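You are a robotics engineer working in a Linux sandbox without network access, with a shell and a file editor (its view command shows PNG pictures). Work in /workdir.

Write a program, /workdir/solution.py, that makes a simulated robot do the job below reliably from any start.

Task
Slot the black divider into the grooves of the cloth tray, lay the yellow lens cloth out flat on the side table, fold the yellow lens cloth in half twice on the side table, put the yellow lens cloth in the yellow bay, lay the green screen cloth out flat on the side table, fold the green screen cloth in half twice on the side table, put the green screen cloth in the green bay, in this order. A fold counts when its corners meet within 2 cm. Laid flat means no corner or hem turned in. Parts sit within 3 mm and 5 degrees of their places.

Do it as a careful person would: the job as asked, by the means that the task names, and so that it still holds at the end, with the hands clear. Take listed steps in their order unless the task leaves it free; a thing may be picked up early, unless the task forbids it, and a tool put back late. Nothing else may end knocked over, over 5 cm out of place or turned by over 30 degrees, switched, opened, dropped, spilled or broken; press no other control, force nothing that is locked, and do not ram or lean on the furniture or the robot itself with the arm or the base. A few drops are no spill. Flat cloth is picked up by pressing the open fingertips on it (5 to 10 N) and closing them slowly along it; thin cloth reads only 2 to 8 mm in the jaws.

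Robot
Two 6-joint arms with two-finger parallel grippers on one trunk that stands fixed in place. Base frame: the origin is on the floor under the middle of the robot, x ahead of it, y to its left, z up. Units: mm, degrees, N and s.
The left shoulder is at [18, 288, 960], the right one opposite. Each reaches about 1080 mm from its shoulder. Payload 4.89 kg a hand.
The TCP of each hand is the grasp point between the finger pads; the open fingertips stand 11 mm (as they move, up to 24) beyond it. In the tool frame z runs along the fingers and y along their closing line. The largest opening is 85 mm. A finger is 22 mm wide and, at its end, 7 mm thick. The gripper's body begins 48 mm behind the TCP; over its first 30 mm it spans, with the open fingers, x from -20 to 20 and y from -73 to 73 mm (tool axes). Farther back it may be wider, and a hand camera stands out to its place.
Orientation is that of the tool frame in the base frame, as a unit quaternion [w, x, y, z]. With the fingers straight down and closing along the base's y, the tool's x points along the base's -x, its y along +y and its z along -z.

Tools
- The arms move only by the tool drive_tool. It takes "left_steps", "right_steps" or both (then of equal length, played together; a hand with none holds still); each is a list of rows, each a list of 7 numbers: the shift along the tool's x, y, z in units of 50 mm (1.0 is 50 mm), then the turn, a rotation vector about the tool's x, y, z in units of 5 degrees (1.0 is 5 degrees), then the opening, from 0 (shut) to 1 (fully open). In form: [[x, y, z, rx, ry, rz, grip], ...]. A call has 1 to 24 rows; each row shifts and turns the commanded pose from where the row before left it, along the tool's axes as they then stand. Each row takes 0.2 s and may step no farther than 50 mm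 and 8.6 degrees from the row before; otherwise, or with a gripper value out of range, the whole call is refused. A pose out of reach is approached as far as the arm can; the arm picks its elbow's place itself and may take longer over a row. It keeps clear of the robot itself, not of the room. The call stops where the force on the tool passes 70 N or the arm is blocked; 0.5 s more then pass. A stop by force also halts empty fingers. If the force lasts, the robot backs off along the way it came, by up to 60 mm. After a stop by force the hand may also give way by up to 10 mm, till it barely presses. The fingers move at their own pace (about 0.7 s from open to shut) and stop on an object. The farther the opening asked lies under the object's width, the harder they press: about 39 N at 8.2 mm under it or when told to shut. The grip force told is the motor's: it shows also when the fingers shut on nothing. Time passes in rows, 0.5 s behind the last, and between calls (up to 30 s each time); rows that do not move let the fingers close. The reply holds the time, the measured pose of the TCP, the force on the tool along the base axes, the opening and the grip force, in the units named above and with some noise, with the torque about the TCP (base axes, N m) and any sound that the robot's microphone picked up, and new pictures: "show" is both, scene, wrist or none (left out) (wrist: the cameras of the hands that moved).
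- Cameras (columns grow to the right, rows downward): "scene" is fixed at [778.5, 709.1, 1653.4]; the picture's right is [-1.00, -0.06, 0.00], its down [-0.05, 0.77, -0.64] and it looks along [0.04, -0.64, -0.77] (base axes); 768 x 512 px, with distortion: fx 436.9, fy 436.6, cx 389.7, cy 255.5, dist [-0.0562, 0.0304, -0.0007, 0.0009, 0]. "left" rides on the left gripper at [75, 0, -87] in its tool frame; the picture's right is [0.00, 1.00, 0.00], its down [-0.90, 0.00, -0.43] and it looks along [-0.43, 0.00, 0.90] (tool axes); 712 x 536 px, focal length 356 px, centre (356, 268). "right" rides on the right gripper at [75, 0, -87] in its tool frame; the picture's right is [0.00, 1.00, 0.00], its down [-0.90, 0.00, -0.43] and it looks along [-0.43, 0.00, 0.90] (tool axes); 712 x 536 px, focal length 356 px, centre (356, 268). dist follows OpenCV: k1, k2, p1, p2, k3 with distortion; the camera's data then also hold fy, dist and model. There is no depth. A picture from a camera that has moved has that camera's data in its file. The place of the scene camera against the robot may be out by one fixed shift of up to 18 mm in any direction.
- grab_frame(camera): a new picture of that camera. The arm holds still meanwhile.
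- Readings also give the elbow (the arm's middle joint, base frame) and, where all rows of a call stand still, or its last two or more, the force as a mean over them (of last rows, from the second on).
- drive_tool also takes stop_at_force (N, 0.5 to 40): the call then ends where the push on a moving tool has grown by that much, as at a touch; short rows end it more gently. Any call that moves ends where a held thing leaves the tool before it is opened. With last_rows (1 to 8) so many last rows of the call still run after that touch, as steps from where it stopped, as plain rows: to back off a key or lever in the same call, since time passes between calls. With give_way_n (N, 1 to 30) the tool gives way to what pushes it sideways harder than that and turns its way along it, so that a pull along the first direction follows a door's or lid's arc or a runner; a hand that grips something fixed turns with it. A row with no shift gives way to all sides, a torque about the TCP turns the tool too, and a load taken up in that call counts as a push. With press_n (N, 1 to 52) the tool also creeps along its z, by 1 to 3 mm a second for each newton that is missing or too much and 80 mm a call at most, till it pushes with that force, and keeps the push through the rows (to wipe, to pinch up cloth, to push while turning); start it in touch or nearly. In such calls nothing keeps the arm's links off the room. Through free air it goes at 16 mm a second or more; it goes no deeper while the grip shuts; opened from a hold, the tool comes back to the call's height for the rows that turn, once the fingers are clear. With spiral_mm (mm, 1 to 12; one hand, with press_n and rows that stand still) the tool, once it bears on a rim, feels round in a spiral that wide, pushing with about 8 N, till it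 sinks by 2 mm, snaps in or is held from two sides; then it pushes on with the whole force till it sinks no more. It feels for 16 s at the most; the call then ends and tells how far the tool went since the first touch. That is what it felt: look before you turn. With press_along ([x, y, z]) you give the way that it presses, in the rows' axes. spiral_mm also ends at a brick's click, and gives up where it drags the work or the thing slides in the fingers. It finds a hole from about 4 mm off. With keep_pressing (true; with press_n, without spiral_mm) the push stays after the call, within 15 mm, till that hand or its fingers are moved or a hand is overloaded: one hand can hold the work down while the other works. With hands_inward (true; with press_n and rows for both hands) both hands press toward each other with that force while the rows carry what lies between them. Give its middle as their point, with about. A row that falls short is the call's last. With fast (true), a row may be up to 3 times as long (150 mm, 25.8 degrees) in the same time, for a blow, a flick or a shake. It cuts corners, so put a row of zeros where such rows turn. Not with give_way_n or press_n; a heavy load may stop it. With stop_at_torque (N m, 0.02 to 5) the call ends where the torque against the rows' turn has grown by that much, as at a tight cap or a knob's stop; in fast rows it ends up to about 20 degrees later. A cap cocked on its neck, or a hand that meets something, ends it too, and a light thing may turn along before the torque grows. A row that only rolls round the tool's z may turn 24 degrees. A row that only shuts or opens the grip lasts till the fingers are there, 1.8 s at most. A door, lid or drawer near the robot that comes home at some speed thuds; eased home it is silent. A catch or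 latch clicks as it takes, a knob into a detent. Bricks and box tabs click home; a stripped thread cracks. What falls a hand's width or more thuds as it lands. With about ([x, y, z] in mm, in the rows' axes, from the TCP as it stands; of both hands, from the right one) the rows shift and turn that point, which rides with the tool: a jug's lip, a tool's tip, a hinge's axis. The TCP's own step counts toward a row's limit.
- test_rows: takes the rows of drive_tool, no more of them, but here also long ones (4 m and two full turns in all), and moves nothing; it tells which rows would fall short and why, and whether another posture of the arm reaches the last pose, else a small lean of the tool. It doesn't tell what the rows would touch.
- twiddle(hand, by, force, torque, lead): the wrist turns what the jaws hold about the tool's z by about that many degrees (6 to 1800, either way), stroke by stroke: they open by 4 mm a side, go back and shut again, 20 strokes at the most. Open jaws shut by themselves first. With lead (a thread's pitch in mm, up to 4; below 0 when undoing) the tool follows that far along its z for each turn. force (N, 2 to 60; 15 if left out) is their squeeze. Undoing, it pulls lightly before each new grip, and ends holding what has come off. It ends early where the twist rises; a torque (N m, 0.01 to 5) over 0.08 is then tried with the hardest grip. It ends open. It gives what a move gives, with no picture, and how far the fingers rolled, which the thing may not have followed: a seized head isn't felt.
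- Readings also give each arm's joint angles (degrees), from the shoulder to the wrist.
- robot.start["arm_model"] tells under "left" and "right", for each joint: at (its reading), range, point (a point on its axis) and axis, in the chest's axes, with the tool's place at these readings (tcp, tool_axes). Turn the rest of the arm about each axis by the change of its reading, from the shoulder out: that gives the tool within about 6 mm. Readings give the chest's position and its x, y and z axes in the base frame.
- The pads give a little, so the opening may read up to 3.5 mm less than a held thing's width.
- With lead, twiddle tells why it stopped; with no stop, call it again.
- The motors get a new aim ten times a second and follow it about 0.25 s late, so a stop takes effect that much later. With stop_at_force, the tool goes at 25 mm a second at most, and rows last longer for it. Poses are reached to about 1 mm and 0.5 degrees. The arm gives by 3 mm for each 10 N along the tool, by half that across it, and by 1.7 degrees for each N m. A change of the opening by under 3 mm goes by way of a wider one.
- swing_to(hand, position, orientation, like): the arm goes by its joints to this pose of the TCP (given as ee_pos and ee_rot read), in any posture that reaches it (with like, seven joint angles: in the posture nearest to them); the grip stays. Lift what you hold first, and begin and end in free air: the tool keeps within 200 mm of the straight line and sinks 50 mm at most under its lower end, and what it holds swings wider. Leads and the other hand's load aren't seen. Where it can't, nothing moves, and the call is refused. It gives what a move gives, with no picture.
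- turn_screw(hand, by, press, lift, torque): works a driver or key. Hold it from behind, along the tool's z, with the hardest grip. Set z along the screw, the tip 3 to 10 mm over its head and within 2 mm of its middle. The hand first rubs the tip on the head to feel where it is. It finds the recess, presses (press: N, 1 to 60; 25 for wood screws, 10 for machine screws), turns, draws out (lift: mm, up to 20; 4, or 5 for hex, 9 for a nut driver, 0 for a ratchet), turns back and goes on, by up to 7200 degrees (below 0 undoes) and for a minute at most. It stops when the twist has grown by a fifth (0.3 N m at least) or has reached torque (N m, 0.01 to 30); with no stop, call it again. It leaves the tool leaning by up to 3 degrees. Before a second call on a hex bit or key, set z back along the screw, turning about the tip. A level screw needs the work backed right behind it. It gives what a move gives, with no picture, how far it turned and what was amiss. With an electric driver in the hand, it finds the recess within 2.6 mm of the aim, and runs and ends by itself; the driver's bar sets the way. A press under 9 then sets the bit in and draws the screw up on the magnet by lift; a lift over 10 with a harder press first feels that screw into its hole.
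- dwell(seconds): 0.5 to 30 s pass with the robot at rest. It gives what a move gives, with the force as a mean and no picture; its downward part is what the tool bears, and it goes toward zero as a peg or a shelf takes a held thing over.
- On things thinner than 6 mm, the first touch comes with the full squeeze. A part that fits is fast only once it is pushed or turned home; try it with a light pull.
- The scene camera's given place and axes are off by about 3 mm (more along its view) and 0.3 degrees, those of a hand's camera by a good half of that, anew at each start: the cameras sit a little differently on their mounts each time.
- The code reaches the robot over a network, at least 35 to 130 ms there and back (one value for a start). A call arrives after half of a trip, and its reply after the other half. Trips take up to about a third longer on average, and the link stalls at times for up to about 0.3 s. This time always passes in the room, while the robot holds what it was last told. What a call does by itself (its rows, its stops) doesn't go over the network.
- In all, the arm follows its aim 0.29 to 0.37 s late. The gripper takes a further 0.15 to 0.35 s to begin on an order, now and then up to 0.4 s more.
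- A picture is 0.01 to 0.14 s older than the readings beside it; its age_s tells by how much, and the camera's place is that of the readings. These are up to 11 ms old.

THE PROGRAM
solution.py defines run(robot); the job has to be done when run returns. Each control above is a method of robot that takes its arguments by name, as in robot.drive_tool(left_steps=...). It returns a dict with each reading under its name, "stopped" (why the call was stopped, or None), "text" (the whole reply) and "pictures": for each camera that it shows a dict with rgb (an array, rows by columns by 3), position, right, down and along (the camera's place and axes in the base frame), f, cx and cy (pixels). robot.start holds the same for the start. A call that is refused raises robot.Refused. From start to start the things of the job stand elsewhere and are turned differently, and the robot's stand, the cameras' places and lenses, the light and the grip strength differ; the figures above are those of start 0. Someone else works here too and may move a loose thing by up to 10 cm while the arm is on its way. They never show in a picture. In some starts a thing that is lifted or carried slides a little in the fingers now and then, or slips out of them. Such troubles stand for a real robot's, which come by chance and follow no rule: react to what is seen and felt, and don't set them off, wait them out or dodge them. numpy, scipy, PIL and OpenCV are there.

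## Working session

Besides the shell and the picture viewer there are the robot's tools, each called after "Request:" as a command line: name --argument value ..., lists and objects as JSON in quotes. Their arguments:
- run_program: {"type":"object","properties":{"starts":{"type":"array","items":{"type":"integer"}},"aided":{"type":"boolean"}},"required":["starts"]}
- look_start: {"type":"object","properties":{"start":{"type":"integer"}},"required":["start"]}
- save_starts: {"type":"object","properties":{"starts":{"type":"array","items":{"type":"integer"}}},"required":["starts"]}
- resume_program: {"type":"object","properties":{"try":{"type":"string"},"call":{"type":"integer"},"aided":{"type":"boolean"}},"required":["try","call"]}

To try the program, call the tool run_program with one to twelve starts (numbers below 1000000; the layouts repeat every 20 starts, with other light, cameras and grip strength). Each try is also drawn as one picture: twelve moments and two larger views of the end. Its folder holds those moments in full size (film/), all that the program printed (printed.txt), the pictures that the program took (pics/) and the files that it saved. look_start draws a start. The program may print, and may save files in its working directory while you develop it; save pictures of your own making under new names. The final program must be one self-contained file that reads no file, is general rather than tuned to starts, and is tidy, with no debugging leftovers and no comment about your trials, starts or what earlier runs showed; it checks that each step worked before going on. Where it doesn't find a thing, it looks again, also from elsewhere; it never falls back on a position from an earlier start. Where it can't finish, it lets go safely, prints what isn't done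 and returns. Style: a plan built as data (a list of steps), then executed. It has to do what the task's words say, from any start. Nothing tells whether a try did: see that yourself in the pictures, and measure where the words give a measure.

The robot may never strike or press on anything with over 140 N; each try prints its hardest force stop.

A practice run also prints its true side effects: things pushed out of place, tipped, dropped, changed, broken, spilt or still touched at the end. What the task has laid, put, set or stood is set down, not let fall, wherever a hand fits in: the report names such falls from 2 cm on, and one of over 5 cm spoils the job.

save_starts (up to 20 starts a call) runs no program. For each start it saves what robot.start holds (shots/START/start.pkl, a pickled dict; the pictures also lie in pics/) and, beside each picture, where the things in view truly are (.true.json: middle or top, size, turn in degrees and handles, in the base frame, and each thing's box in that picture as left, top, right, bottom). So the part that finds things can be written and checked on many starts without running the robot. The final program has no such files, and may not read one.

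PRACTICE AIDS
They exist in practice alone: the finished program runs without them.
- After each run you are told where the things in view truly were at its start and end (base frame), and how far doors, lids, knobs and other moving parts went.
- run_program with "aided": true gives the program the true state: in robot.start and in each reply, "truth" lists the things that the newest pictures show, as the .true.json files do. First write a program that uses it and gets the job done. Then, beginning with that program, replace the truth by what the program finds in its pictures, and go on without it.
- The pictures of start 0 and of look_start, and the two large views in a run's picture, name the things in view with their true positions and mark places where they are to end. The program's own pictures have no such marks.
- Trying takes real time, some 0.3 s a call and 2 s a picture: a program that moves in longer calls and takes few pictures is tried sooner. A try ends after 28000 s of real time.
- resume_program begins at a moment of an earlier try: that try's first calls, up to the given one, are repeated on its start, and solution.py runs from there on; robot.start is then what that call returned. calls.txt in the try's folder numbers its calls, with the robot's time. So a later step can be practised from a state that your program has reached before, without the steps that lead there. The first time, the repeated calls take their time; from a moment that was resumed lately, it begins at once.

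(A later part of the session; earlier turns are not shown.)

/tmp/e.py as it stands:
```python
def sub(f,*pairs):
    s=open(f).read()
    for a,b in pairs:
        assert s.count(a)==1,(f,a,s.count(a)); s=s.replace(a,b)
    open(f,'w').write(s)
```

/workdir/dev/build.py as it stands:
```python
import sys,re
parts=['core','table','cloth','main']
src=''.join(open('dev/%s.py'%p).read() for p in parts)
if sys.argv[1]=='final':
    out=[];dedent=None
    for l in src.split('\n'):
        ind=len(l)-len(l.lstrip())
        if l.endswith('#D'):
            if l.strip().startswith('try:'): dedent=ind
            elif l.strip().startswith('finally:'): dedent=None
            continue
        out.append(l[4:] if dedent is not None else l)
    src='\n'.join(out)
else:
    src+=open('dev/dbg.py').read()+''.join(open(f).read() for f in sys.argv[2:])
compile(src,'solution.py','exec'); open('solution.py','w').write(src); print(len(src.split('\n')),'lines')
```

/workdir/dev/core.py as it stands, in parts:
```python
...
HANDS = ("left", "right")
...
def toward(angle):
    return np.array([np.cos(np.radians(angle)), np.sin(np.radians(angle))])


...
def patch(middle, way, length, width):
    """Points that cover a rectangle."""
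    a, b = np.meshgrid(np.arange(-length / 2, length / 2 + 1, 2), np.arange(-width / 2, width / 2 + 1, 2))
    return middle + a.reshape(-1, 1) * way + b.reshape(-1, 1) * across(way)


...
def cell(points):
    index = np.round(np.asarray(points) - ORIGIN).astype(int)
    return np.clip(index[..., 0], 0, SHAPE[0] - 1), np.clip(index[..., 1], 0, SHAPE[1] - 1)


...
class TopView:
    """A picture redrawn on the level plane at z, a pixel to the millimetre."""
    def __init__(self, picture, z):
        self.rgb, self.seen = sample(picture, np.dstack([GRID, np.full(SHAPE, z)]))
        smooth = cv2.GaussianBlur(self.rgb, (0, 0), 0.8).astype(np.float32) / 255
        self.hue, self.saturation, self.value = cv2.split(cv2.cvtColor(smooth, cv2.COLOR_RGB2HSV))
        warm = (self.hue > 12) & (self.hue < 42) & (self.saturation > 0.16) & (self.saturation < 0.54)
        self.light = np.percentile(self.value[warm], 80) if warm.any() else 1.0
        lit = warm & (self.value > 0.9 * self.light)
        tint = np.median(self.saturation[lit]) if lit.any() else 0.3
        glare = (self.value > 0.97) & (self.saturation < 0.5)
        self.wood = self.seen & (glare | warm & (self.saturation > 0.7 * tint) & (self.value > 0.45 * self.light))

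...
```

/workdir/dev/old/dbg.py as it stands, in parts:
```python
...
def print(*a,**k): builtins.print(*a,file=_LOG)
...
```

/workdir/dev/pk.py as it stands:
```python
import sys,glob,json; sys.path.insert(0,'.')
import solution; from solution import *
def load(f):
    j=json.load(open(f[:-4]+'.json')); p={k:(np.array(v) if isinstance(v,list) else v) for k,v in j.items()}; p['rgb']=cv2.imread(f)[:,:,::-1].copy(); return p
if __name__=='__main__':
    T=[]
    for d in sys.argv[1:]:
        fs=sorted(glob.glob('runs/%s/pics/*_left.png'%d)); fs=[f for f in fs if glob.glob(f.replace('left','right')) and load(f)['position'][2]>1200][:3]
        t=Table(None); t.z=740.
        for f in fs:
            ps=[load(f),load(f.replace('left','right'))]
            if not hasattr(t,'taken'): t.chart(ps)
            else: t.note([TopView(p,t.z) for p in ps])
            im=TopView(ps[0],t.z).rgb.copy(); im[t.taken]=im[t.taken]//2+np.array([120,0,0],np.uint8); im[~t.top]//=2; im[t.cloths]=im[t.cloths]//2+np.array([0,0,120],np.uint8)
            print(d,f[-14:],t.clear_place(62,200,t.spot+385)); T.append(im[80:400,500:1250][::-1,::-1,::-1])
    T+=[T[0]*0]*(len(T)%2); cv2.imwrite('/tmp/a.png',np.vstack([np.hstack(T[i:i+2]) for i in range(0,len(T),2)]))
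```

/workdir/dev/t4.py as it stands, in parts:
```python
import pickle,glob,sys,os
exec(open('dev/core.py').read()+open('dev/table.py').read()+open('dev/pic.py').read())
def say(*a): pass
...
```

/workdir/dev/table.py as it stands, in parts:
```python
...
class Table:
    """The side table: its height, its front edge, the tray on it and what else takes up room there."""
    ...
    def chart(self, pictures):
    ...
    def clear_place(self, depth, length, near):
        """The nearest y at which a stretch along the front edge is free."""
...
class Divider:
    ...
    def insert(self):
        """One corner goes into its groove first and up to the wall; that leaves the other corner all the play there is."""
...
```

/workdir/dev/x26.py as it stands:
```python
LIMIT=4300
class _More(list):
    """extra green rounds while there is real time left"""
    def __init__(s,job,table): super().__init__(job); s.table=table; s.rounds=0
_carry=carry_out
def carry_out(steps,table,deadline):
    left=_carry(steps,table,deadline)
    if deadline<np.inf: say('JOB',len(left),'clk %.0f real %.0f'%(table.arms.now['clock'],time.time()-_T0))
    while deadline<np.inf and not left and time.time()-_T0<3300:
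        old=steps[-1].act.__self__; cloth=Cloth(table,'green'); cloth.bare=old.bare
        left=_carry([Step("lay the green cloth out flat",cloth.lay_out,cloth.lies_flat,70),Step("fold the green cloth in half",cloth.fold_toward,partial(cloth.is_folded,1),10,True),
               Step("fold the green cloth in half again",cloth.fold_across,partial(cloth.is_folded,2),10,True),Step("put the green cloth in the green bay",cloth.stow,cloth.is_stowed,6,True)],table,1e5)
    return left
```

View /tmp/a.png

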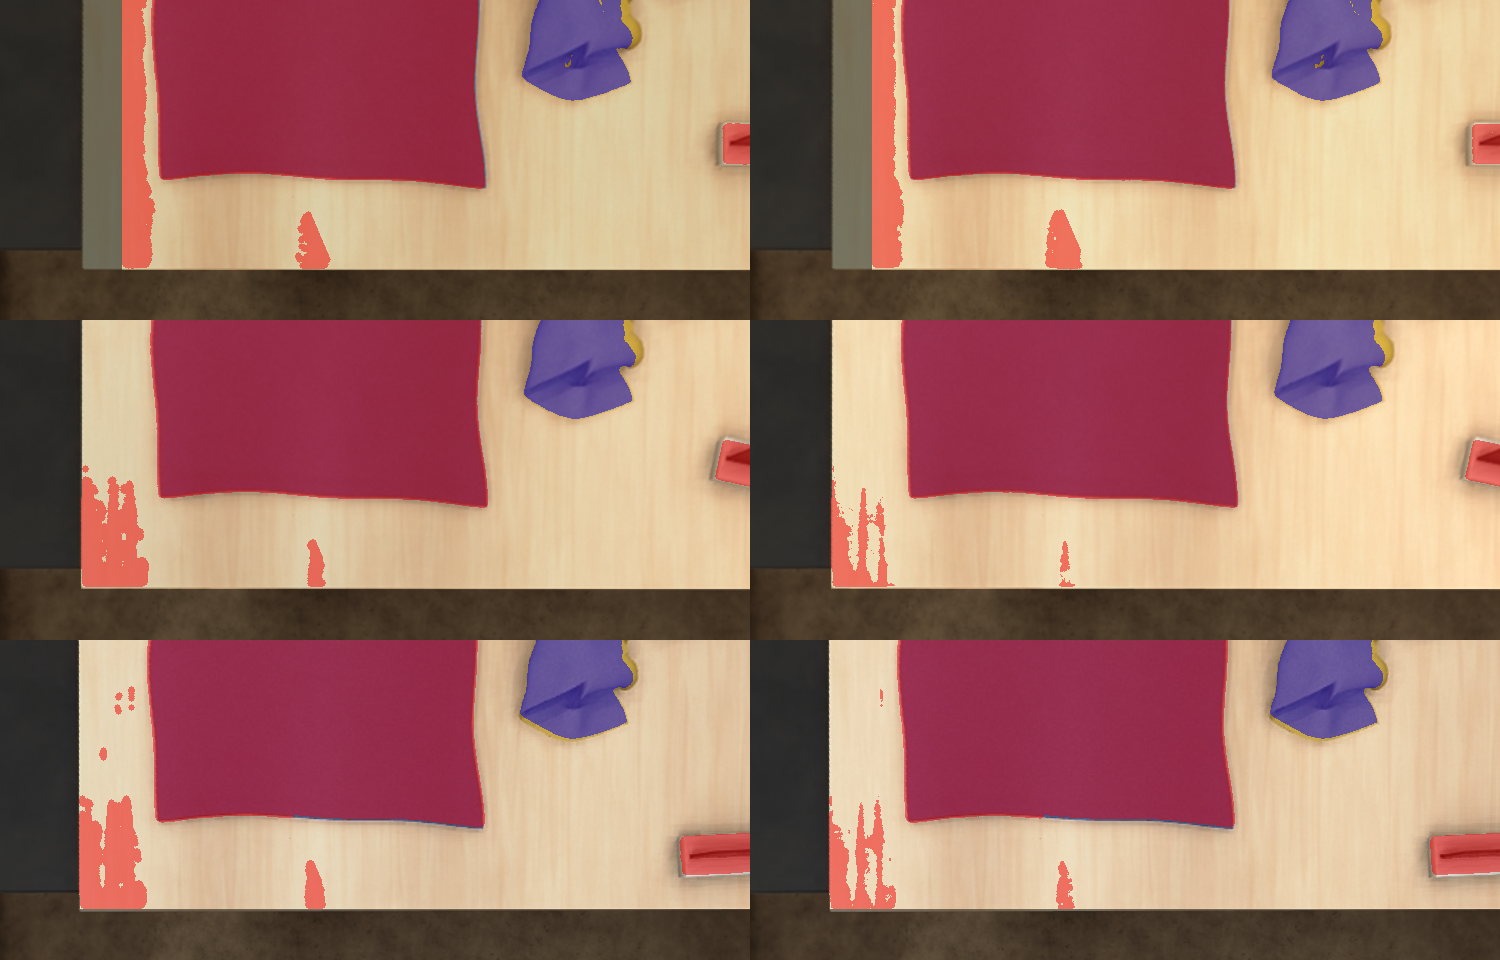

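```bash
cd /workdir; python - <<'E'
import sys; sys.path.insert(0,'dev'); sys.path.insert(0,'.')
from pk import *
for d in ('030_start856','029_start854','026_start831'):
    v=TopView(load('runs/%s/pics/001_left.png'%d),740.)
    for p in ((630,270),(630,470),(800,480),(700,0)):
        c=cell(patch(np.array(p,float),toward(0),14,14)); print(d,p,'h %.1f s %.2f v %.2f'%(v.hue[c].mean(),v.saturation[c].mean(),v.value[c].mean()),v.light)
E
cat > /tmp/p.py <<'E'
import sys; sys.path.insert(0,'/tmp')
from e import sub
sub('dev/core.py',('(self.hue > 12) & (self.hue < 42)','(self.hue > 12) & (self.hue < 56)'))
E
cat > dev/pk2.py <<'E'
import sys; sys.path.insert(0,'dev'); sys.path.insert(0,'.')
from pk import *
solution.say=lambda *a:0
out=[]
for d in sorted(sum([glob.glob('runs/%s_*'%b) for b in sys.argv[1:]],[])):
    t=Table(None); t.z=740.; ps=[load(d+'/pics/001_%s.png'%h) for h in HANDS]
    ok=t.chart(ps); out.append('%s e%.1f s%.0f p%.0f t%d'%(d[-3:],t.edge,t.spot,t.clear_place(62,200,t.spot+385),t.taken.sum()/1000) if ok else d+' FAIL')
print(' | '.join(out))
E
python dev/pk2.py 026 029 030; python /tmp/p.py; python dev/build.py dev; python dev/pk2.py 026 029 030
```

```text
030_start856 (630, 270) h 46.7 s 0.23 v 0.86 0.84313726
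030_start856 (630, 470) h 48.9 s 0.22 v 0.85 0.84313726
030_start856 (800, 480) h 45.8 s 0.24 v 0.86 0.84313726
030_start856 (700, 0) h 42.0 s 0.28 v 0.87 0.84313726
029_start854 (630, 270) h 42.3 s 0.22 v 0.87 0.89411765
029_start854 (630, 470) h 44.1 s 0.21 v 0.86 0.89411765
029_start854 (800, 480) h 40.2 s 0.24 v 0.88 0.89411765
029_start854 (700, 0) h 37.4 s 0.28 v 0.91 0.89411765
026_start831 (630, 270) h 39.6 s 0.19 v 0.91 0.8862745
026_start831 (630, 470) h 41.3 s 0.19 v 0.90 0.8862745
026_start831 (800, 480) h 39.0 s 0.20 v 0.90 0.8862745
026_start831 (700, 0) h 35.5 s 0.25 v 0.90 0.8862745
820 e610.5 s-63 p322 t134 | 821 e609.5 s-62 p323 t137 | 822 e607.5 s-63 p322 t137 | 823 e609.5 s-63 p322 t138 | 824 e608.5 s-63 p322 t134 | 825 e609.5 s-68 p317 t137 | 826 e610.5 s-65 p320 t134 | 827 e611.5 s-64 p321 t135 | 828 e610.5 s-62 p323 t133 | 829 e609.5 s-65 p320 t165 | 830 e607.5 s-60 p325 t137 | 831 e610.5 s-63 p165 t144 | 844 e609.5 s-63 p322 t136 | 845 e606.5 s-62 p323 t132 | 846 e609.5 s-64 p321 t140 | 847 e612.5 s-62 p323 t135 | 848 e608.5 s-62 p171 t137 | 849 e607.5 s-65 p320 t131 | 850 e609.5 s-66 p319 t134 | 851 e609.5 s-66 p319 t138 | 852 e609.5 s-65 p320 t132 | 853 e608.5 s-65 p320 t135 | 854 e610.5 s-66 p165 t144 | 855 e610.5 s-65 p320 t135 | 856 e609.5 s-63 p160 t143 | 857 e611.5 s-64 p321 t134 | 858 e608.5 s-64 p321 t136 | 859 e609.5 s-64 p321 t134 | 860 e610.5 s-63 p322 t134 | 861 e605.5 s-64 p321 t135 | 862 e610.5 s-63 p322 t137 | 863 e610.5 s-63 p322 t134 | 864 e607.5 s-60 p325 t133 | 865 e609.5 s-61 p324 t138 | 866 e609.5 s-67 p318 t136 | 867 e609.5 s-66 p319 t132
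1603 lines
820 e610.5 s-63 p322 t134 | 821 e609.5 s-62 p323 t136 | 822 e607.5 s-63 p322 t137 | 823 e609.5 s-63 p322 t138 | 824 e608.5 s-63 p322 t134 | 825 e609.5 s-68 p317 t137 | 826 e610.5 s-65 p320 t133 | 827 e611.5 s-64 p321 t135 | 828 e610.5 s-62 p323 t133 | 829 e608.5 s-65 p320 t165 | 830 e607.5 s-60 p325 t137 | 831 e610.5 s-63 p165 t143 | 844 e609.5 s-63 p322 t136 | 845 e606.5 s-62 p323 t132 | 846 e609.5 s-64 p321 t138 | 847 e612.5 s-62 p323 t135 | 848 e608.5 s-62 p171 t137 | 849 e607.5 s-65 p320 t131 | 850 e609.5 s-66 p319 t134 | 851 e609.5 s-66 p319 t138 | 852 e609.5 s-65 p320 t133 | 853 e608.5 s-65 p320 t135 | 854 e610.5 s-66 p165 t143 | 855 e610.5 s-65 p320 t135 | 856 e609.5 s-63 p166 t139 | 857 e611.5 s-64 p321 t134 | 858 e608.5 s-64 p321 t136 | 859 e609.5 s-64 p321 t134 | 860 e610.5 s-63 p322 t134 | 861 e605.5 s-64 p321 t135 | 862 e610.5 s-63 p322 t136 | 863 e610.5 s-63 p322 t134 | 864 e607.5 s-60 p325 t133 | 865 e609.5 s-61 p324 t138 | 866 e609.5 s-67 p318 t136 | 867 e609.5 s-66 p319 t132
```

```bash
cd /workdir; cat > /tmp/p.py <<'E'
import sys; sys.path.insert(0,'/tmp')
from e import sub
sub('dev/core.py',('''        glare = (self.value > 0.97) & (self.saturation < 0.5)
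        self.wood = self.seen & (glare | warm''','''        glare = (self.value > 0.97) & (self.saturation < 0.5)
        self.wood = self.seen & (glare | lit | warm'''))
E
python /tmp/p.py; python dev/build.py dev; python dev/pk2.py 026 029 030; python dev/pk.py 030_start856 026_start829 026_start831 2>&1 | cut -c1-100
```

```text
1603 lines
820 e610.5 s-63 p322 t134 | 821 e609.5 s-62 p323 t136 | 822 e607.5 s-63 p322 t137 | 823 e609.5 s-63 p322 t138 | 824 e608.5 s-63 p322 t134 | 825 e609.5 s-68 p317 t137 | 826 e610.5 s-65 p320 t133 | 827 e611.5 s-64 p321 t135 | 828 e610.5 s-62 p323 t133 | 829 e608.5 s-65 p320 t165 | 830 e607.5 s-60 p325 t137 | 831 e609.5 s-63 p322 t138 | 844 e609.5 s-63 p322 t136 | 845 e606.5 s-62 p323 t132 | 846 e609.5 s-64 p321 t137 | 847 e612.5 s-62 p323 t135 | 848 e608.5 s-62 p323 t135 | 849 e607.5 s-65 p320 t131 | 850 e609.5 s-66 p319 t134 | 851 e609.5 s-66 p319 t138 | 852 e609.5 s-65 p320 t132 | 853 e608.5 s-65 p320 t135 | 854 e610.5 s-66 p319 t137 | 855 e610.5 s-65 p320 t135 | 856 e609.5 s-63 p322 t133 | 857 e611.5 s-64 p321 t133 | 858 e608.5 s-64 p321 t136 | 859 e609.5 s-64 p321 t134 | 860 e610.5 s-63 p322 t134 | 861 e605.5 s-64 p321 t135 | 862 e610.5 s-63 p322 t135 | 863 e610.5 s-63 p322 t134 | 864 e607.5 s-60 p325 t133 | 865 e609.5 s-61 p324 t138 | 866 e609.5 s-67 p318 t136 | 867 e609.5 s-66 p319 t132
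TABLE z 740.0 edge 609.5 spot -63 Box(middle=array([ 821.  , -463.75]), way=array([0.99999573, 0.002
030_start856 s/001_left.png 322.0
030_start856 s/014_left.png 322.0
TABLE z 740.0 edge 608.5 spot -65 Box(middle=array([ 820.        , -462.74996948]), way=array([ 0.99
026_start829 s/001_left.png 320.0
026_start829 s/014_left.png 320.0
026_start829 s/058_left.png 320.0
TABLE z 740.0 edge 609.5 spot -63 Box(middle=array([ 822.5, -462. ]), way=array([1., 0.]), length=34
026_start831 s/001_left.png 322.0
026_start831 s/014_left.png 322.0
```

View /tmp/a.png

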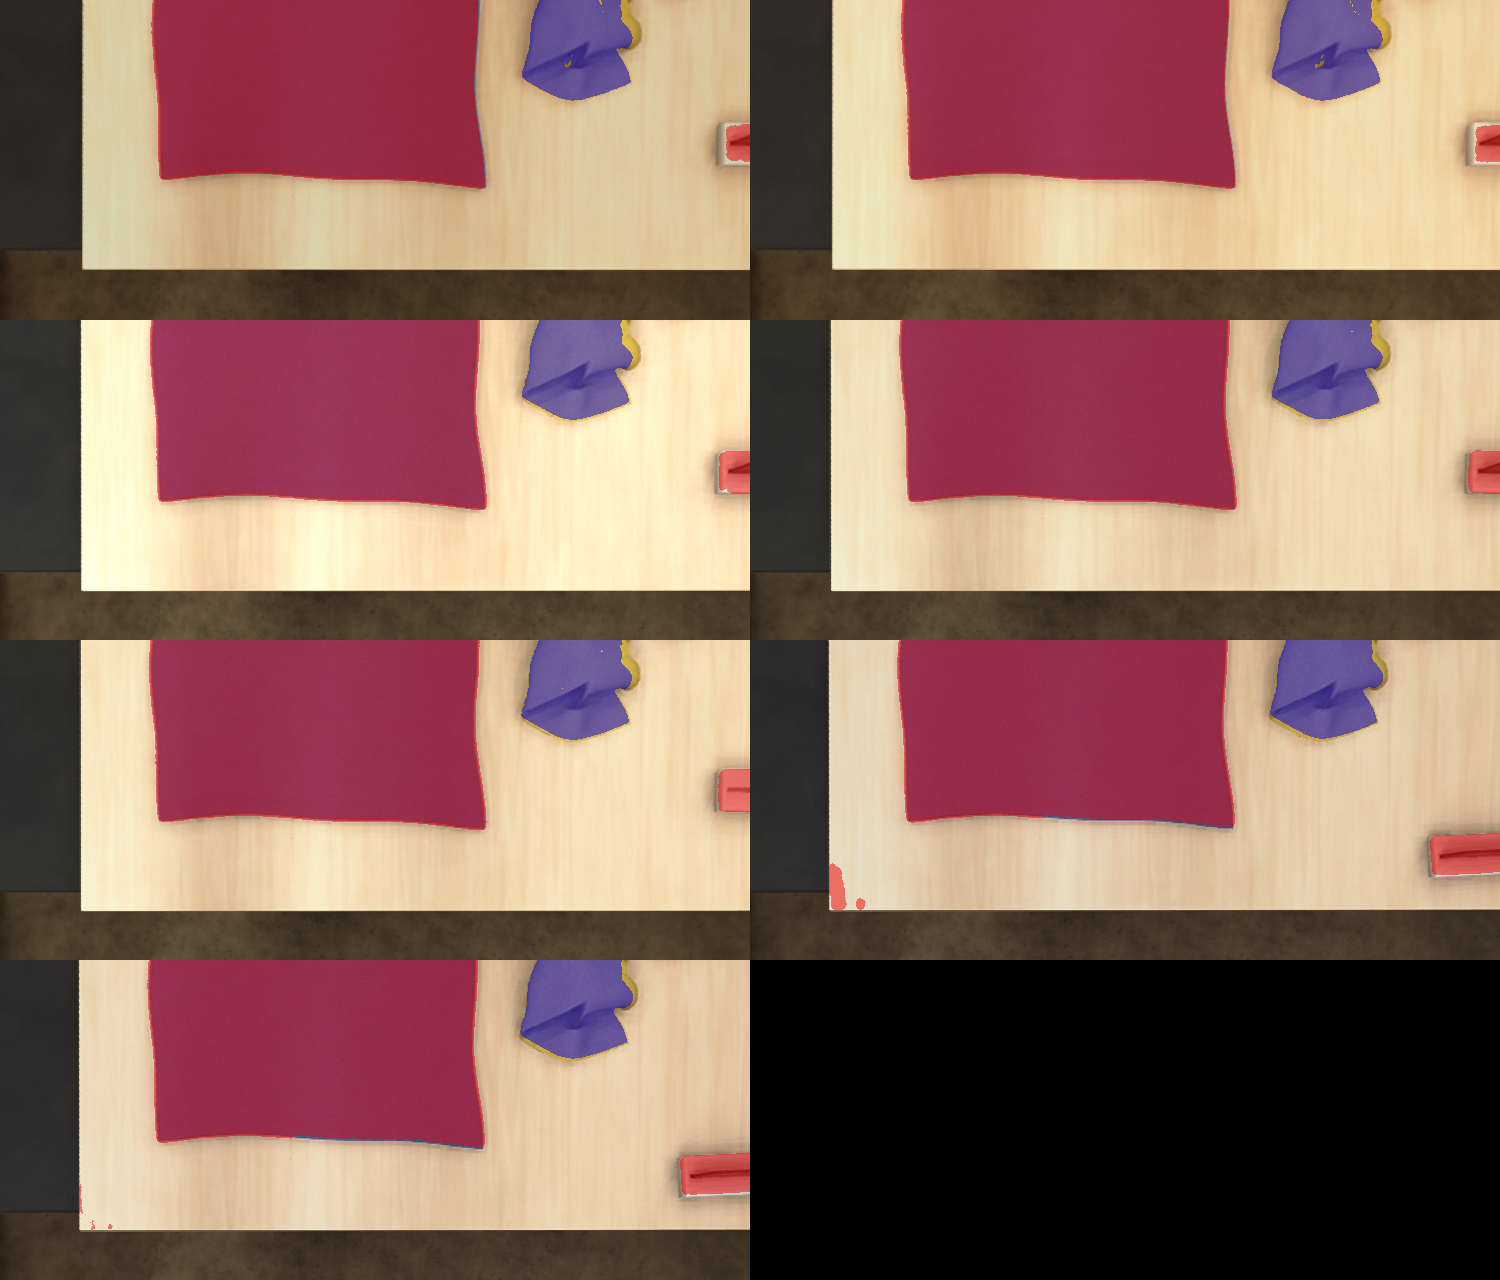

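```bash
cd /workdir; awk '/STEP slide the divider/{exit} {print}' runs/030_start858/log.txt | sed -n 14,200p | cut -c1-200 | sed 's/ R\[[0-9]*\]/ R/; s/ t[0-9]* clk/ /'
```

```text
#9  26.8 R [816, -429, 928] e1 F[0.2, 0.2, -0.2] g85.0
  tray [ 821.3 -456.2] 0.16 [327.3 155.5 325.7 157.3]
TRAY Box(middle=array([ 818.6299057 , -455.09356308]), way=array([0.99999603, 0.00281909]), length=340.0, width=168.0) error [ 1.09357071 -2.63681793  0.        ]
#10  30.2 L[13] [689, 190, 1152] e2 F[-0.7, 0.7, -0.1] g85.0 R [690, -190, 1154] e1 F[-0.3, -1.0, 0.0] g85.0
#11  34.7 L[15] [618, 276, 1024] e1 F[-0.1, 0.4, 0.9] g85.0 R [698, -189, 913] e1 F[0.3, 0.8, 0.1] g85.0
  line ([697.1, -186.9], 159, 7)
#12  37.1 R [698, -186, 822] e1 F[-0.4, 0.2, -0.4] g34.5
#13  39.4 R [697, -187, 792] e0 F[0.3, -0.4, 0.1] g34.5
#14  40.9 R [697, -186, 792] e0 F[0.0, 0.5, 0.5] g2.9
#15  42.8 R [696, -187, 859] e1 F[0.2, -0.3, -0.3] g0.1
SETBACK the grip was lost
#16  44.2 R [697, -187, 859] e1 F[1.1, 0.1, 0.1] g20.0
#17  45.5 R [697, -187, 874] e1 F[1.0, 0.5, 0.2] g20.0
#18  47.0 R [697, -187, 928] e1 F[-1.0, -0.3, -0.4] g60.0
#19  49.6 R [819, -430, 930] e1 F[0.0, 0.0, -0.2] g84.6
  tray [ 818.5 -455. ] -0.00 [327.  156.  327.  156.1]
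  seated line at -3.5 contrast 0.96
STEP slot the divider into the tray 1 clk 50
#20  53.0 L[13] [691, 190, 1154] e1 F[-0.5, 0.0, -0.3] g85.0 R [689, -191, 1155] e2 F[0.6, 0.0, 0.1] g84.6
#21  57.7 L[16] [618, 276, 1024] e1 F[0.0, -0.5, 0.3] g85.0 R [744, -174, 912] e1 F[0.4, 0.8, 0.1] g84.6
  line None
#22  59.6 R [631, -188, 933] e1 F[0.7, 0.3, 0.9] g84.6
#23  61.3 R [734, -146, 934] e0 F[0.3, 0.4, 0.2] g84.6
#24  63.1 R [834, -104, 933] e1 F[-0.7, 0.0, -0.1] g84.6
   T []
FIT 3.00 [747.4, -180.9, 746.6, 114.5, -2.7, 8.8]
#25  66.0 R [754, -180, 783] e1 F[-1.0, 0.2, -0.3] g58.0
#26  67.9 R [751, -181, 769] e10 F[-1.1, -0.4, -0.1] g58.0 STOP stopped in row 7 (right hand): the force on the tool changed by as muc
#27  70.0 R [751, -181, 769] e11 F[-1.2, -0.9, 2.1] g36.4
#28  71.5 R [751, -181, 768] e10 F[1.0, 0.8, 0.0] g56.4
#29  72.8 R [751, -181, 784] e1 F[0.0, -0.1, 0.8] g56.4
#30  74.3 R [751, -180, 838] e1 F[0.3, -0.3, 0.8] g60.4
#31  76.3 R [748, -181, 786] e1 F[0.4, 0.2, -0.5] g0.0
#32  78.5 R [748, -181, 767] e3 F[0.1, 1.2, 1.2] g0.0 STOP stopped in row 6 (right hand): the force on the tool changed by as muc
#33  80.8 R [738, -123, 766] e1 F[0.1, -1.3, 3.4] g0.0
SETBACK the divider could not be gripped where it lay
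#34  82.1 R [739, -123, 767] e1 F[0.7, 1.4, 3.5] g19.5
#35  83.5 R [738, -122, 780] e3 F[-0.7, 0.1, -0.4] g20.2
#36  85.0 R [738, -123, 835] e1 F[-0.3, -0.7, -0.8] g59.9
#37  87.7 R [818, -431, 926] e3 F[0.1, -0.3, 0.2] g84.8
  tray [ 818.5 -455. ] -0.00 [327. 156. 327. 156.]
  seated line at -4.0 contrast 0.96
STEP slot the divider into the tray 2 clk 88
#38  91.2 L[13] [690, 190, 1154] e1 F[-0.2, -0.1, -0.1] g85.0 R [691, -189, 1154] e2 F[-0.6, 0.5, -1.0] g84.8
#39  95.8 L[16] [619, 275, 1025] e1 F[0.4, -0.1, -0.8] g85.0 R [737, -109, 914] e2 F[-0.6, -0.1, 0.4] g84.8
  line None
#40  97.8 R [623, -124, 934] e1 F[0.2, 1.1, -0.7] g84.8
#41  99.5 R [724, -81, 934] e2 F[-0.2, 0.2, 1.1] g84.8
#42  101.2 R [828, -42, 933] e1 F[-0.5, -0.2, -0.4] g84.8
   T []
FIT 2.61 [741.6, -124.1, 740.3, 112.2, -0.5, -0.4]
#43  104.1 R [742, -125, 777] e1 F[1.1, -0.4, 0.7] g58.0
#44  105.6 R [742, -124, 768] e15 F[-0.3, 0.0, 0.8] g58.0 STOP stopped in row 5 (right hand): the force on the tool changed by as muc
#45  106.9 R [741, -124, 768] e15 F[0.8, 0.3, -0.4] g78.0
#46  108.3 R [742, -125, 783] e0 F[-0.1, 1.1, 0.6] g78.0
#47  109.8 R [742, -124, 838] e1 F[-0.2, 0.0, 0.5] g78.0
#48  111.8 R [741, -124, 779] e1 F[-0.4, 0.3, 0.2] g0.1
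#49  113.5 R [742, -124, 767] e3 F[0.1, -1.2, 0.6] g0.1 STOP stopped in row 4 (right hand): the force on the tool changed by as muc
#50  115.0 R [736, -94, 767] e1 F[-0.6, -1.2, 4.1] g0.1
SETBACK the divider could not be gripped where it lay
#51  116.7 R [736, -94, 767] e0 F[-0.1, 0.6, 0.1] g20.0
#52  118.1 R [735, -94, 782] e2 F[0.0, 0.2, -0.8] g20.0
#53  119.6 R [736, -94, 835] e0 F[0.0, -0.7, -0.6] g59.9
#54  122.3 R [818, -430, 928] e1 F[-0.1, -0.3, -0.5] g84.7
  tray [ 818.7 -455. ] 0.00 [325.8 156.  327.4 156. ]
  seated line at -3.5 contrast 0.97
STEP slot the divider into the tray 3 clk 122
#55  125.8 L[13] [690, 190, 1154] e0 F[0.7, -0.1, -0.1] g85.0 R [690, -188, 1153] e2 F[0.3, 0.3, 0.9] g84.7
#56  130.2 L[16] [618, 275, 1024] e1 F[-0.5, 0.1, 0.3] g85.0 R [730, -84, 913] e1 F[-0.2, -0.2, 0.1] g84.7
  line None
#57  132.1 R [618, -97, 933] e1 F[0.2, -0.4, -0.9] g84.7
#58  133.8 R [719, -56, 935] e2 F[0.2, 0.3, 0.1] g84.7
#59  135.5 R [822, -14, 933] e1 F[0.0, 0.2, 0.0] g84.7
   T []
FIT 2.66 [735.1, -93.1, 739.8, 111.9, 2.1, -0.7]
#60  138.4 R [734, -92, 776] e1 F[1.2, -0.7, 0.2] g57.8
#61  140.2 R [734, -92, 760] e8 F[-0.3, -0.3, 0.3] g57.8 STOP stopped in row 6 (right hand): the force on the tool changed by as muc
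#62  142.2 R [734, -92, 762] e11 F[-1.6, -0.8, 7.6] g46.0
#63  144.5 R [735, -93, 845] e4 F[-0.1, -0.6, -0.5] g36.5 STOP stopped in row 7 (right hand): the held thing left the tool; the comma || heard: thud
SETBACK the grip was lost
#64  145.8 R [735, -93, 845] e4 F[0.8, -0.2, -0.2] g56.4
#65  147.1 R [735, -94, 861] e0 F[-0.1, -0.6, 0.0] g56.4
#66  148.8 R [734, -93, 916] e1 F[0.2, -0.6, -0.1] g60.5
#67  151.5 R [818, -430, 929] e1 F[0.3, -0.5, -0.4] g85.1
  tray [ 818.5 -455. ] 0.00 [327. 156. 327. 156.]
  seated line at -4.0 contrast 0.96
STEP slot the divider into the tray 4 clk 152
#68  154.9 L[13] [690, 191, 1154] e1 F[-0.5, -0.5, -0.1] g85.0 R [691, -190, 1154] e1 F[0.4, 0.3, 0.8] g85.1
#69  159.6 L[17] [619, 277, 1024] e1 F[0.8, -1.4, -0.3] g85.0 R [731, -86, 914] e1 F[-0.1, -0.3, 1.2] g85.1
  line None
#70  161.4 R [621, -120, 934] e1 F[0.0, -0.4, -0.1] g85.1
#71  163.2 R [714, -60, 933] e1 F[0.7, 0.4, 0.2] g85.1
#72  164.9 R [807, 0, 934] e1 F[-0.2, 0.7, 0.7] g85.1
   T []
FIT 2.65 [733.9, -95.6, 739.8, 123.1, 1.3, -0.7]
#73  167.8 R [733, -95, 775] e1 F[-0.7, -0.3, 0.0] g58.5
#74  169.6 R [734, -95, 760] e8 F[0.2, 0.2, 1.3] g58.5 STOP stopped in row 6 (right hand): the force on the tool changed by as muc
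#75  171.4 R [735, -95, 765] e14 F[-1.0, -0.9, 3.2] g36.1 STOP stopped in row 2 (right hand): the held thing left the tool; the comma
#76  172.7 R [735, -95, 764] e13 F[0.2, 0.4, -0.2] g55.9
#77  174.0 R [735, -95, 781] e0 F[-0.3, -0.6, -1.0] g55.9
#78  175.6 R [735, -95, 835] e0 F[0.2, 0.4, 0.1] g59.9
#79  177.5 R [734, -95, 779] e0 F[0.7, -0.9, -0.6] g0.0
#80  179.2 R [734, -96, 767] e3 F[-0.3, -0.3, 0.7] g0.0 STOP stopped in row 4 (right hand): the force on the tool changed by as muc
#81  180.5 R [732, -80, 767] e1 F[0.0, -0.9, 3.2] g0.0
SETBACK the divider could not be gripped where it lay
#82  181.8 R [731, -79, 767] e1 F[1.8, 0.4, 3.4] g19.4
#83  183.2 R [732, -80, 781] e2 F[0.5, -0.4, -0.4] g20.0
#84  184.7 R [731, -80, 835] e0 F[-0.3, -0.5, 0.4] g59.8
#85  187.6 R [819, -430, 930] e1 F[-0.2, 0.6, -0.6] g84.9
  tray [ 818.7 -455. ] -0.00 [326.  156.  327.4 156.1]
  seated line at -3.5 contrast 0.96
STEP slot the divider into the tray 5 clk 188
#86  191.1 L[13] [690, 190, 1154] e0 F[0.4, 0.1, -0.1] g85.0 R [691, -189, 1154] e1 F[-0.7, -0.3, 0.6] g84.9
#87  195.8 L[17] [617, 275, 1024] e1 F[0.0, -0.2, 0.6] g85.0 R [728, -71, 913] e0 F[-0.3, -0.1, -0.9] g84.9
  line None
#88  197.7 R [619, -106, 934] e0 F[-0.3, 0.6, 0.2] g84.9
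#89  199.5 R [711, -44, 932] e2 F[0.0, -0.4, 0.4] g84.9
#90  201.2 R [804, 13, 935] e2 F[-0.3, 0.5, 0.5] g84.9
   T []
FIT 2.70 [731.5, -81.0, 739.9, 123.3, -0.0, -1.4]
#91  204.1 R [732, -81, 775] e2 F[-0.6, -0.5, 0.2] g57.7
#92  205.8 R [731, -81, 761] e9 F[-0.4, 0.5, 0.9] g57.7 STOP stopped in row 6 (right hand): the force on the tool changed by as muc
#93  207.8 R [731, -80, 764] e13 F[-0.1, -0.2, 8.2] g38.2
#94  210.2 R [731, -80, 765] e13 F[-0.5, -0.1, 0.7] g58.8
#95  211.5 R [732, -81, 777] e4 F[-0.5, -0.4, 0.0] g58.8
#96  213.7 R [731, -81, 831] e1 F[-0.6, 0.8, 0.2] g60.9
#97  215.7 R [733, -81, 778] e1 F[-0.8, -0.6, -1.1] g0.0
#98  217.4 R [731, -81, 767] e3 F[0.4, 0.3, 0.9] g0.0 STOP stopped in row 4 (right hand): the force on the tool changed by as muc
#99  218.5 R [730, -73, 767] e1 F[-0.8, -0.9, 6.0] g0.0
SETBACK the divider could not be gripped where it lay
#100  220.2 R [730, -73, 767] e1 F[-0.2, -0.1, 0.6] g20.0
#101  221.5 R [729, -72, 780] e3 F[0.5, -0.8, -0.2] g20.0
#102  223.1 R [729, -73, 834] e1 F[0.9, 0.3, -0.2] g60.0
#103  226.0 R [821, -430, 929] e2 F[-0.9, 0.7, -0.5] g84.8
  tray [ 818.5 -455. ] 0.00 [327. 156. 327. 156.]
  seated line at -3.5 contrast 0.96
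STEP slot the divider into the tray 6 clk 226
#104  229.5 L[13] [690, 189, 1154] e1 F[0.2, -0.2, -0.2] g85.0 R [688, -189, 1153] e2 F[-0.7, 0.3, -0.2] g84.8
#105  234.2 L[17] [619, 278, 1024] e2 F[0.0, 0.4, 0.6] g85.0 R [730, -62, 913] e1 F[0.6, 0.5, -0.6] g84.8
  line None
#106  236.0 R [621, -97, 934] e0 F[-0.4, 0.4, 0.2] g84.8
#107  237.8 R [712, -36, 934] e2 F[-0.7, -0.1, -0.4] g84.8
#108  239.7 R [806, 23, 934] e1 F[-1.0, 0.3, 0.1] g84.8
   T []
FIT 2.69 [732.6, -71.0, 739.8, 123.0, 1.7, -0.5]
#109  242.7 R [732, -71, 776] e1 F[-0.4, 0.5, -0.5] g58.1
#110  244.5 R [732, -71, 760] e8 F[0.6, -0.5, 1.3] g58.1 STOP stopped in row 6 (right hand): the force on the tool changed by as muc
#111  246.4 R [732, -71, 762] e10 F[-1.7, -0.7, 4.5] g46.1
#112  248.5 R [733, -71, 847] e2 F[0.5, 0.1, -0.8] g46.1
#113  251.3 R [614, -16, 777] e1 F[-0.2, 0.9, -0.5] g46.1
#114  253.0 R [615, -16, 764] e8 F[-0.2, 0.1, -0.1] g46.1 STOP stopped in row 6 (right hand): the force on the tool changed by as muc
#115  254.3 R [615, -16, 764] e8 F[0.1, -0.2, -0.5] g60.1
#116  255.6 R [615, -15, 834] e1 F[-1.4, 0.6, 0.4] g60.1
#117  259.4 R [583, -17, 756] e1 F[0.8, 0.4, 0.1] g40.3
#118  261.9 R [583, -17, 756] e1 F[0.2, -0.6, 1.3] g3.1
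#119  265.2 R [643, -15, 840] e1 F[1.3, -0.2, -1.5] g3.1
#120  266.6 R [644, -16, 833] e1 F[-0.3, 0.5, -0.4] g3.1
#121  269.4 R [645, -16, 802] e33 F[-0.6, 0.2, 1.5] g3.1 STOP stopped in row 11 (right hand): the force on the tool changed by as mu
#122  270.9 R [644, -16, 802] e33 F[-0.5, -0.7, 12.8] g3.1
LEVEL reach 38.1
#123  272.5 R [643, -17, 867] e5 F[-0.3, 0.2, 0.0] g3.1
#124  275.8 R [818, -430, 929] e0 F[-0.7, 0.8, 0.0] g3.1
  tray [ 818.7 -455. ] 0.01 [325.7 156.1 327.4 156. ]
#125  277.6 R [735, -380, 867] e1 F[0.2, 0.0, 0.4] g3.1
  plate end 82.8
#126  279.6 R [818, -454, 856] e1 F[-0.5, 0.5, 0.0] g3.1
#127  280.7 R [819, -454, 850] e0 F[-0.5, 0.2, -1.2] g3.1
#128  283.4 R [819, -454, 839] e0 F[0.0, 0.2, -0.1] g3.1
#129  284.7 R [819, -458, 840] e2 F[0.2, 4.0, 0.7] g3.2
#130  288.1 R [819, -456, 829] e2 F[0.5, 2.6, 0.7] g3.2
#131  290.2 R [819, -456, 809] e6 F[0.0, 1.5, 0.5] g3.2 STOP stopped in row 7 (right hand): the force on the tool changed by as muc
#132  292.1 R [819, -456, 808] e6 F[-0.7, 2.9, 7.6] g2.8
INSERT 0 depth 6.6
#133  293.9 R [819, -456, 808] e6 F[0.2, -0.4, -0.2] g22.7
#134  295.2 R [818, -458, 820] e5 F[-0.5, 0.0, 0.4] g22.7
#135  296.7 R [818, -457, 874] e1 F[0.3, 0.3, 0.0] g60.1
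#136  298.2 R [818, -429, 929] e1 F[0.5, 0.3, -0.2] g84.9
  tray [ 818.1 -458. ] -0.03 [326.9 155.9 325.6 156.2]
  seated line at 0.0 contrast 0.29
  seated line at 0.0 contrast 0.49
#137  300.1 R [819, -504, 845] e1 F[0.0, 0.0, -1.7] g0.1
#138  302.7 R [819, -503, 814] e8 F[0.6, 0.1, 2.4] g0.1 STOP stopped in row 10 (right hand): the force on the tool changed by as mu
#139  304.2 R [820, -503, 814] e8 F[-0.6, -0.5, 7.4] g0.1
  seated top -0.2
#140  305.6 R [819, -503, 859] e5 F[0.8, -0.2, -1.2] g0.1
#141  307.3 R [818, -413, 846] e0 F[0.5, 0.3, -0.4] g0.1
#142  309.9 R [818, -413, 814] e8 F[0.4, -0.7, 1.2] g0.1 STOP stopped in row 10 (right hand): the force on the tool changed by as mu
```

```bash
cd /workdir; ls; ls dev; wc -l dev/core.py dev/table.py dev/cloth.py dev/main.py dev/dbg.py dev/x26.py dev/x30.py; cat dev/build.py
```

```text
dev
pics
runs
shots
solution.py
start0
acc.py
an17.py
an17b.py
bay.py
bd.py
build.py
cloth.py
cloth_010.py
core.py
corners.py
dbg.py
exp1.py
exp2.py
exp3.py
exp4.py
exp5.py
exp6.py
f1.py
f1s.py
fake.py
fl.py
g.png
g2.png
g2.py
grid.py
halves.py
hd.py
lib0.py
lint.py
m0.png
m12.png
m18.png
m6.png
main.py
mid.py
mont.py
old
pic.py
picks.py
pk.py
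pk2.py
qd.py
qd2.py
seq.py
seq2.py
sl.py
slide.py
stats.py
stows.py
sum.py
t1.py
t2.py
t3.py
t30.py
t31.py
t32.py
t4.py
table.py
tiles.py
vis.py
x13.py
x14.py
x15.py
x16.py
x17.py
x18.py
x26.py
x27d.py
x30.py
  347 dev/core.py
  540 dev/table.py
  583 dev/cloth.py
   64 dev/main.py
   68 dev/dbg.py
   13 dev/x26.py
   35 dev/x30.py
 1650 total
import sys,re
parts=['core','table','cloth','main']
src=''.join(open('dev/%s.py'%p).read() for p in parts)
if sys.argv[1]=='final':
    out=[];dedent=None
    for l in src.split('\n'):
        ind=len(l)-len(l.lstrip())
        if l.endswith('#D'):
            if l.strip().startswith('try:'): dedent=ind
            elif l.strip().startswith('finally:'): dedent=None
            continue
        out.append(l[4:] if dedent is not None else l)
    src='\n'.join(out)
else:
    src+=open('dev/dbg.py').read()+''.join(open(f).read() for f in sys.argv[2:])
compile(src,'solution.py','exec'); open('solution.py','w').write(src); print(len(src.split('\n')),'lines')
```

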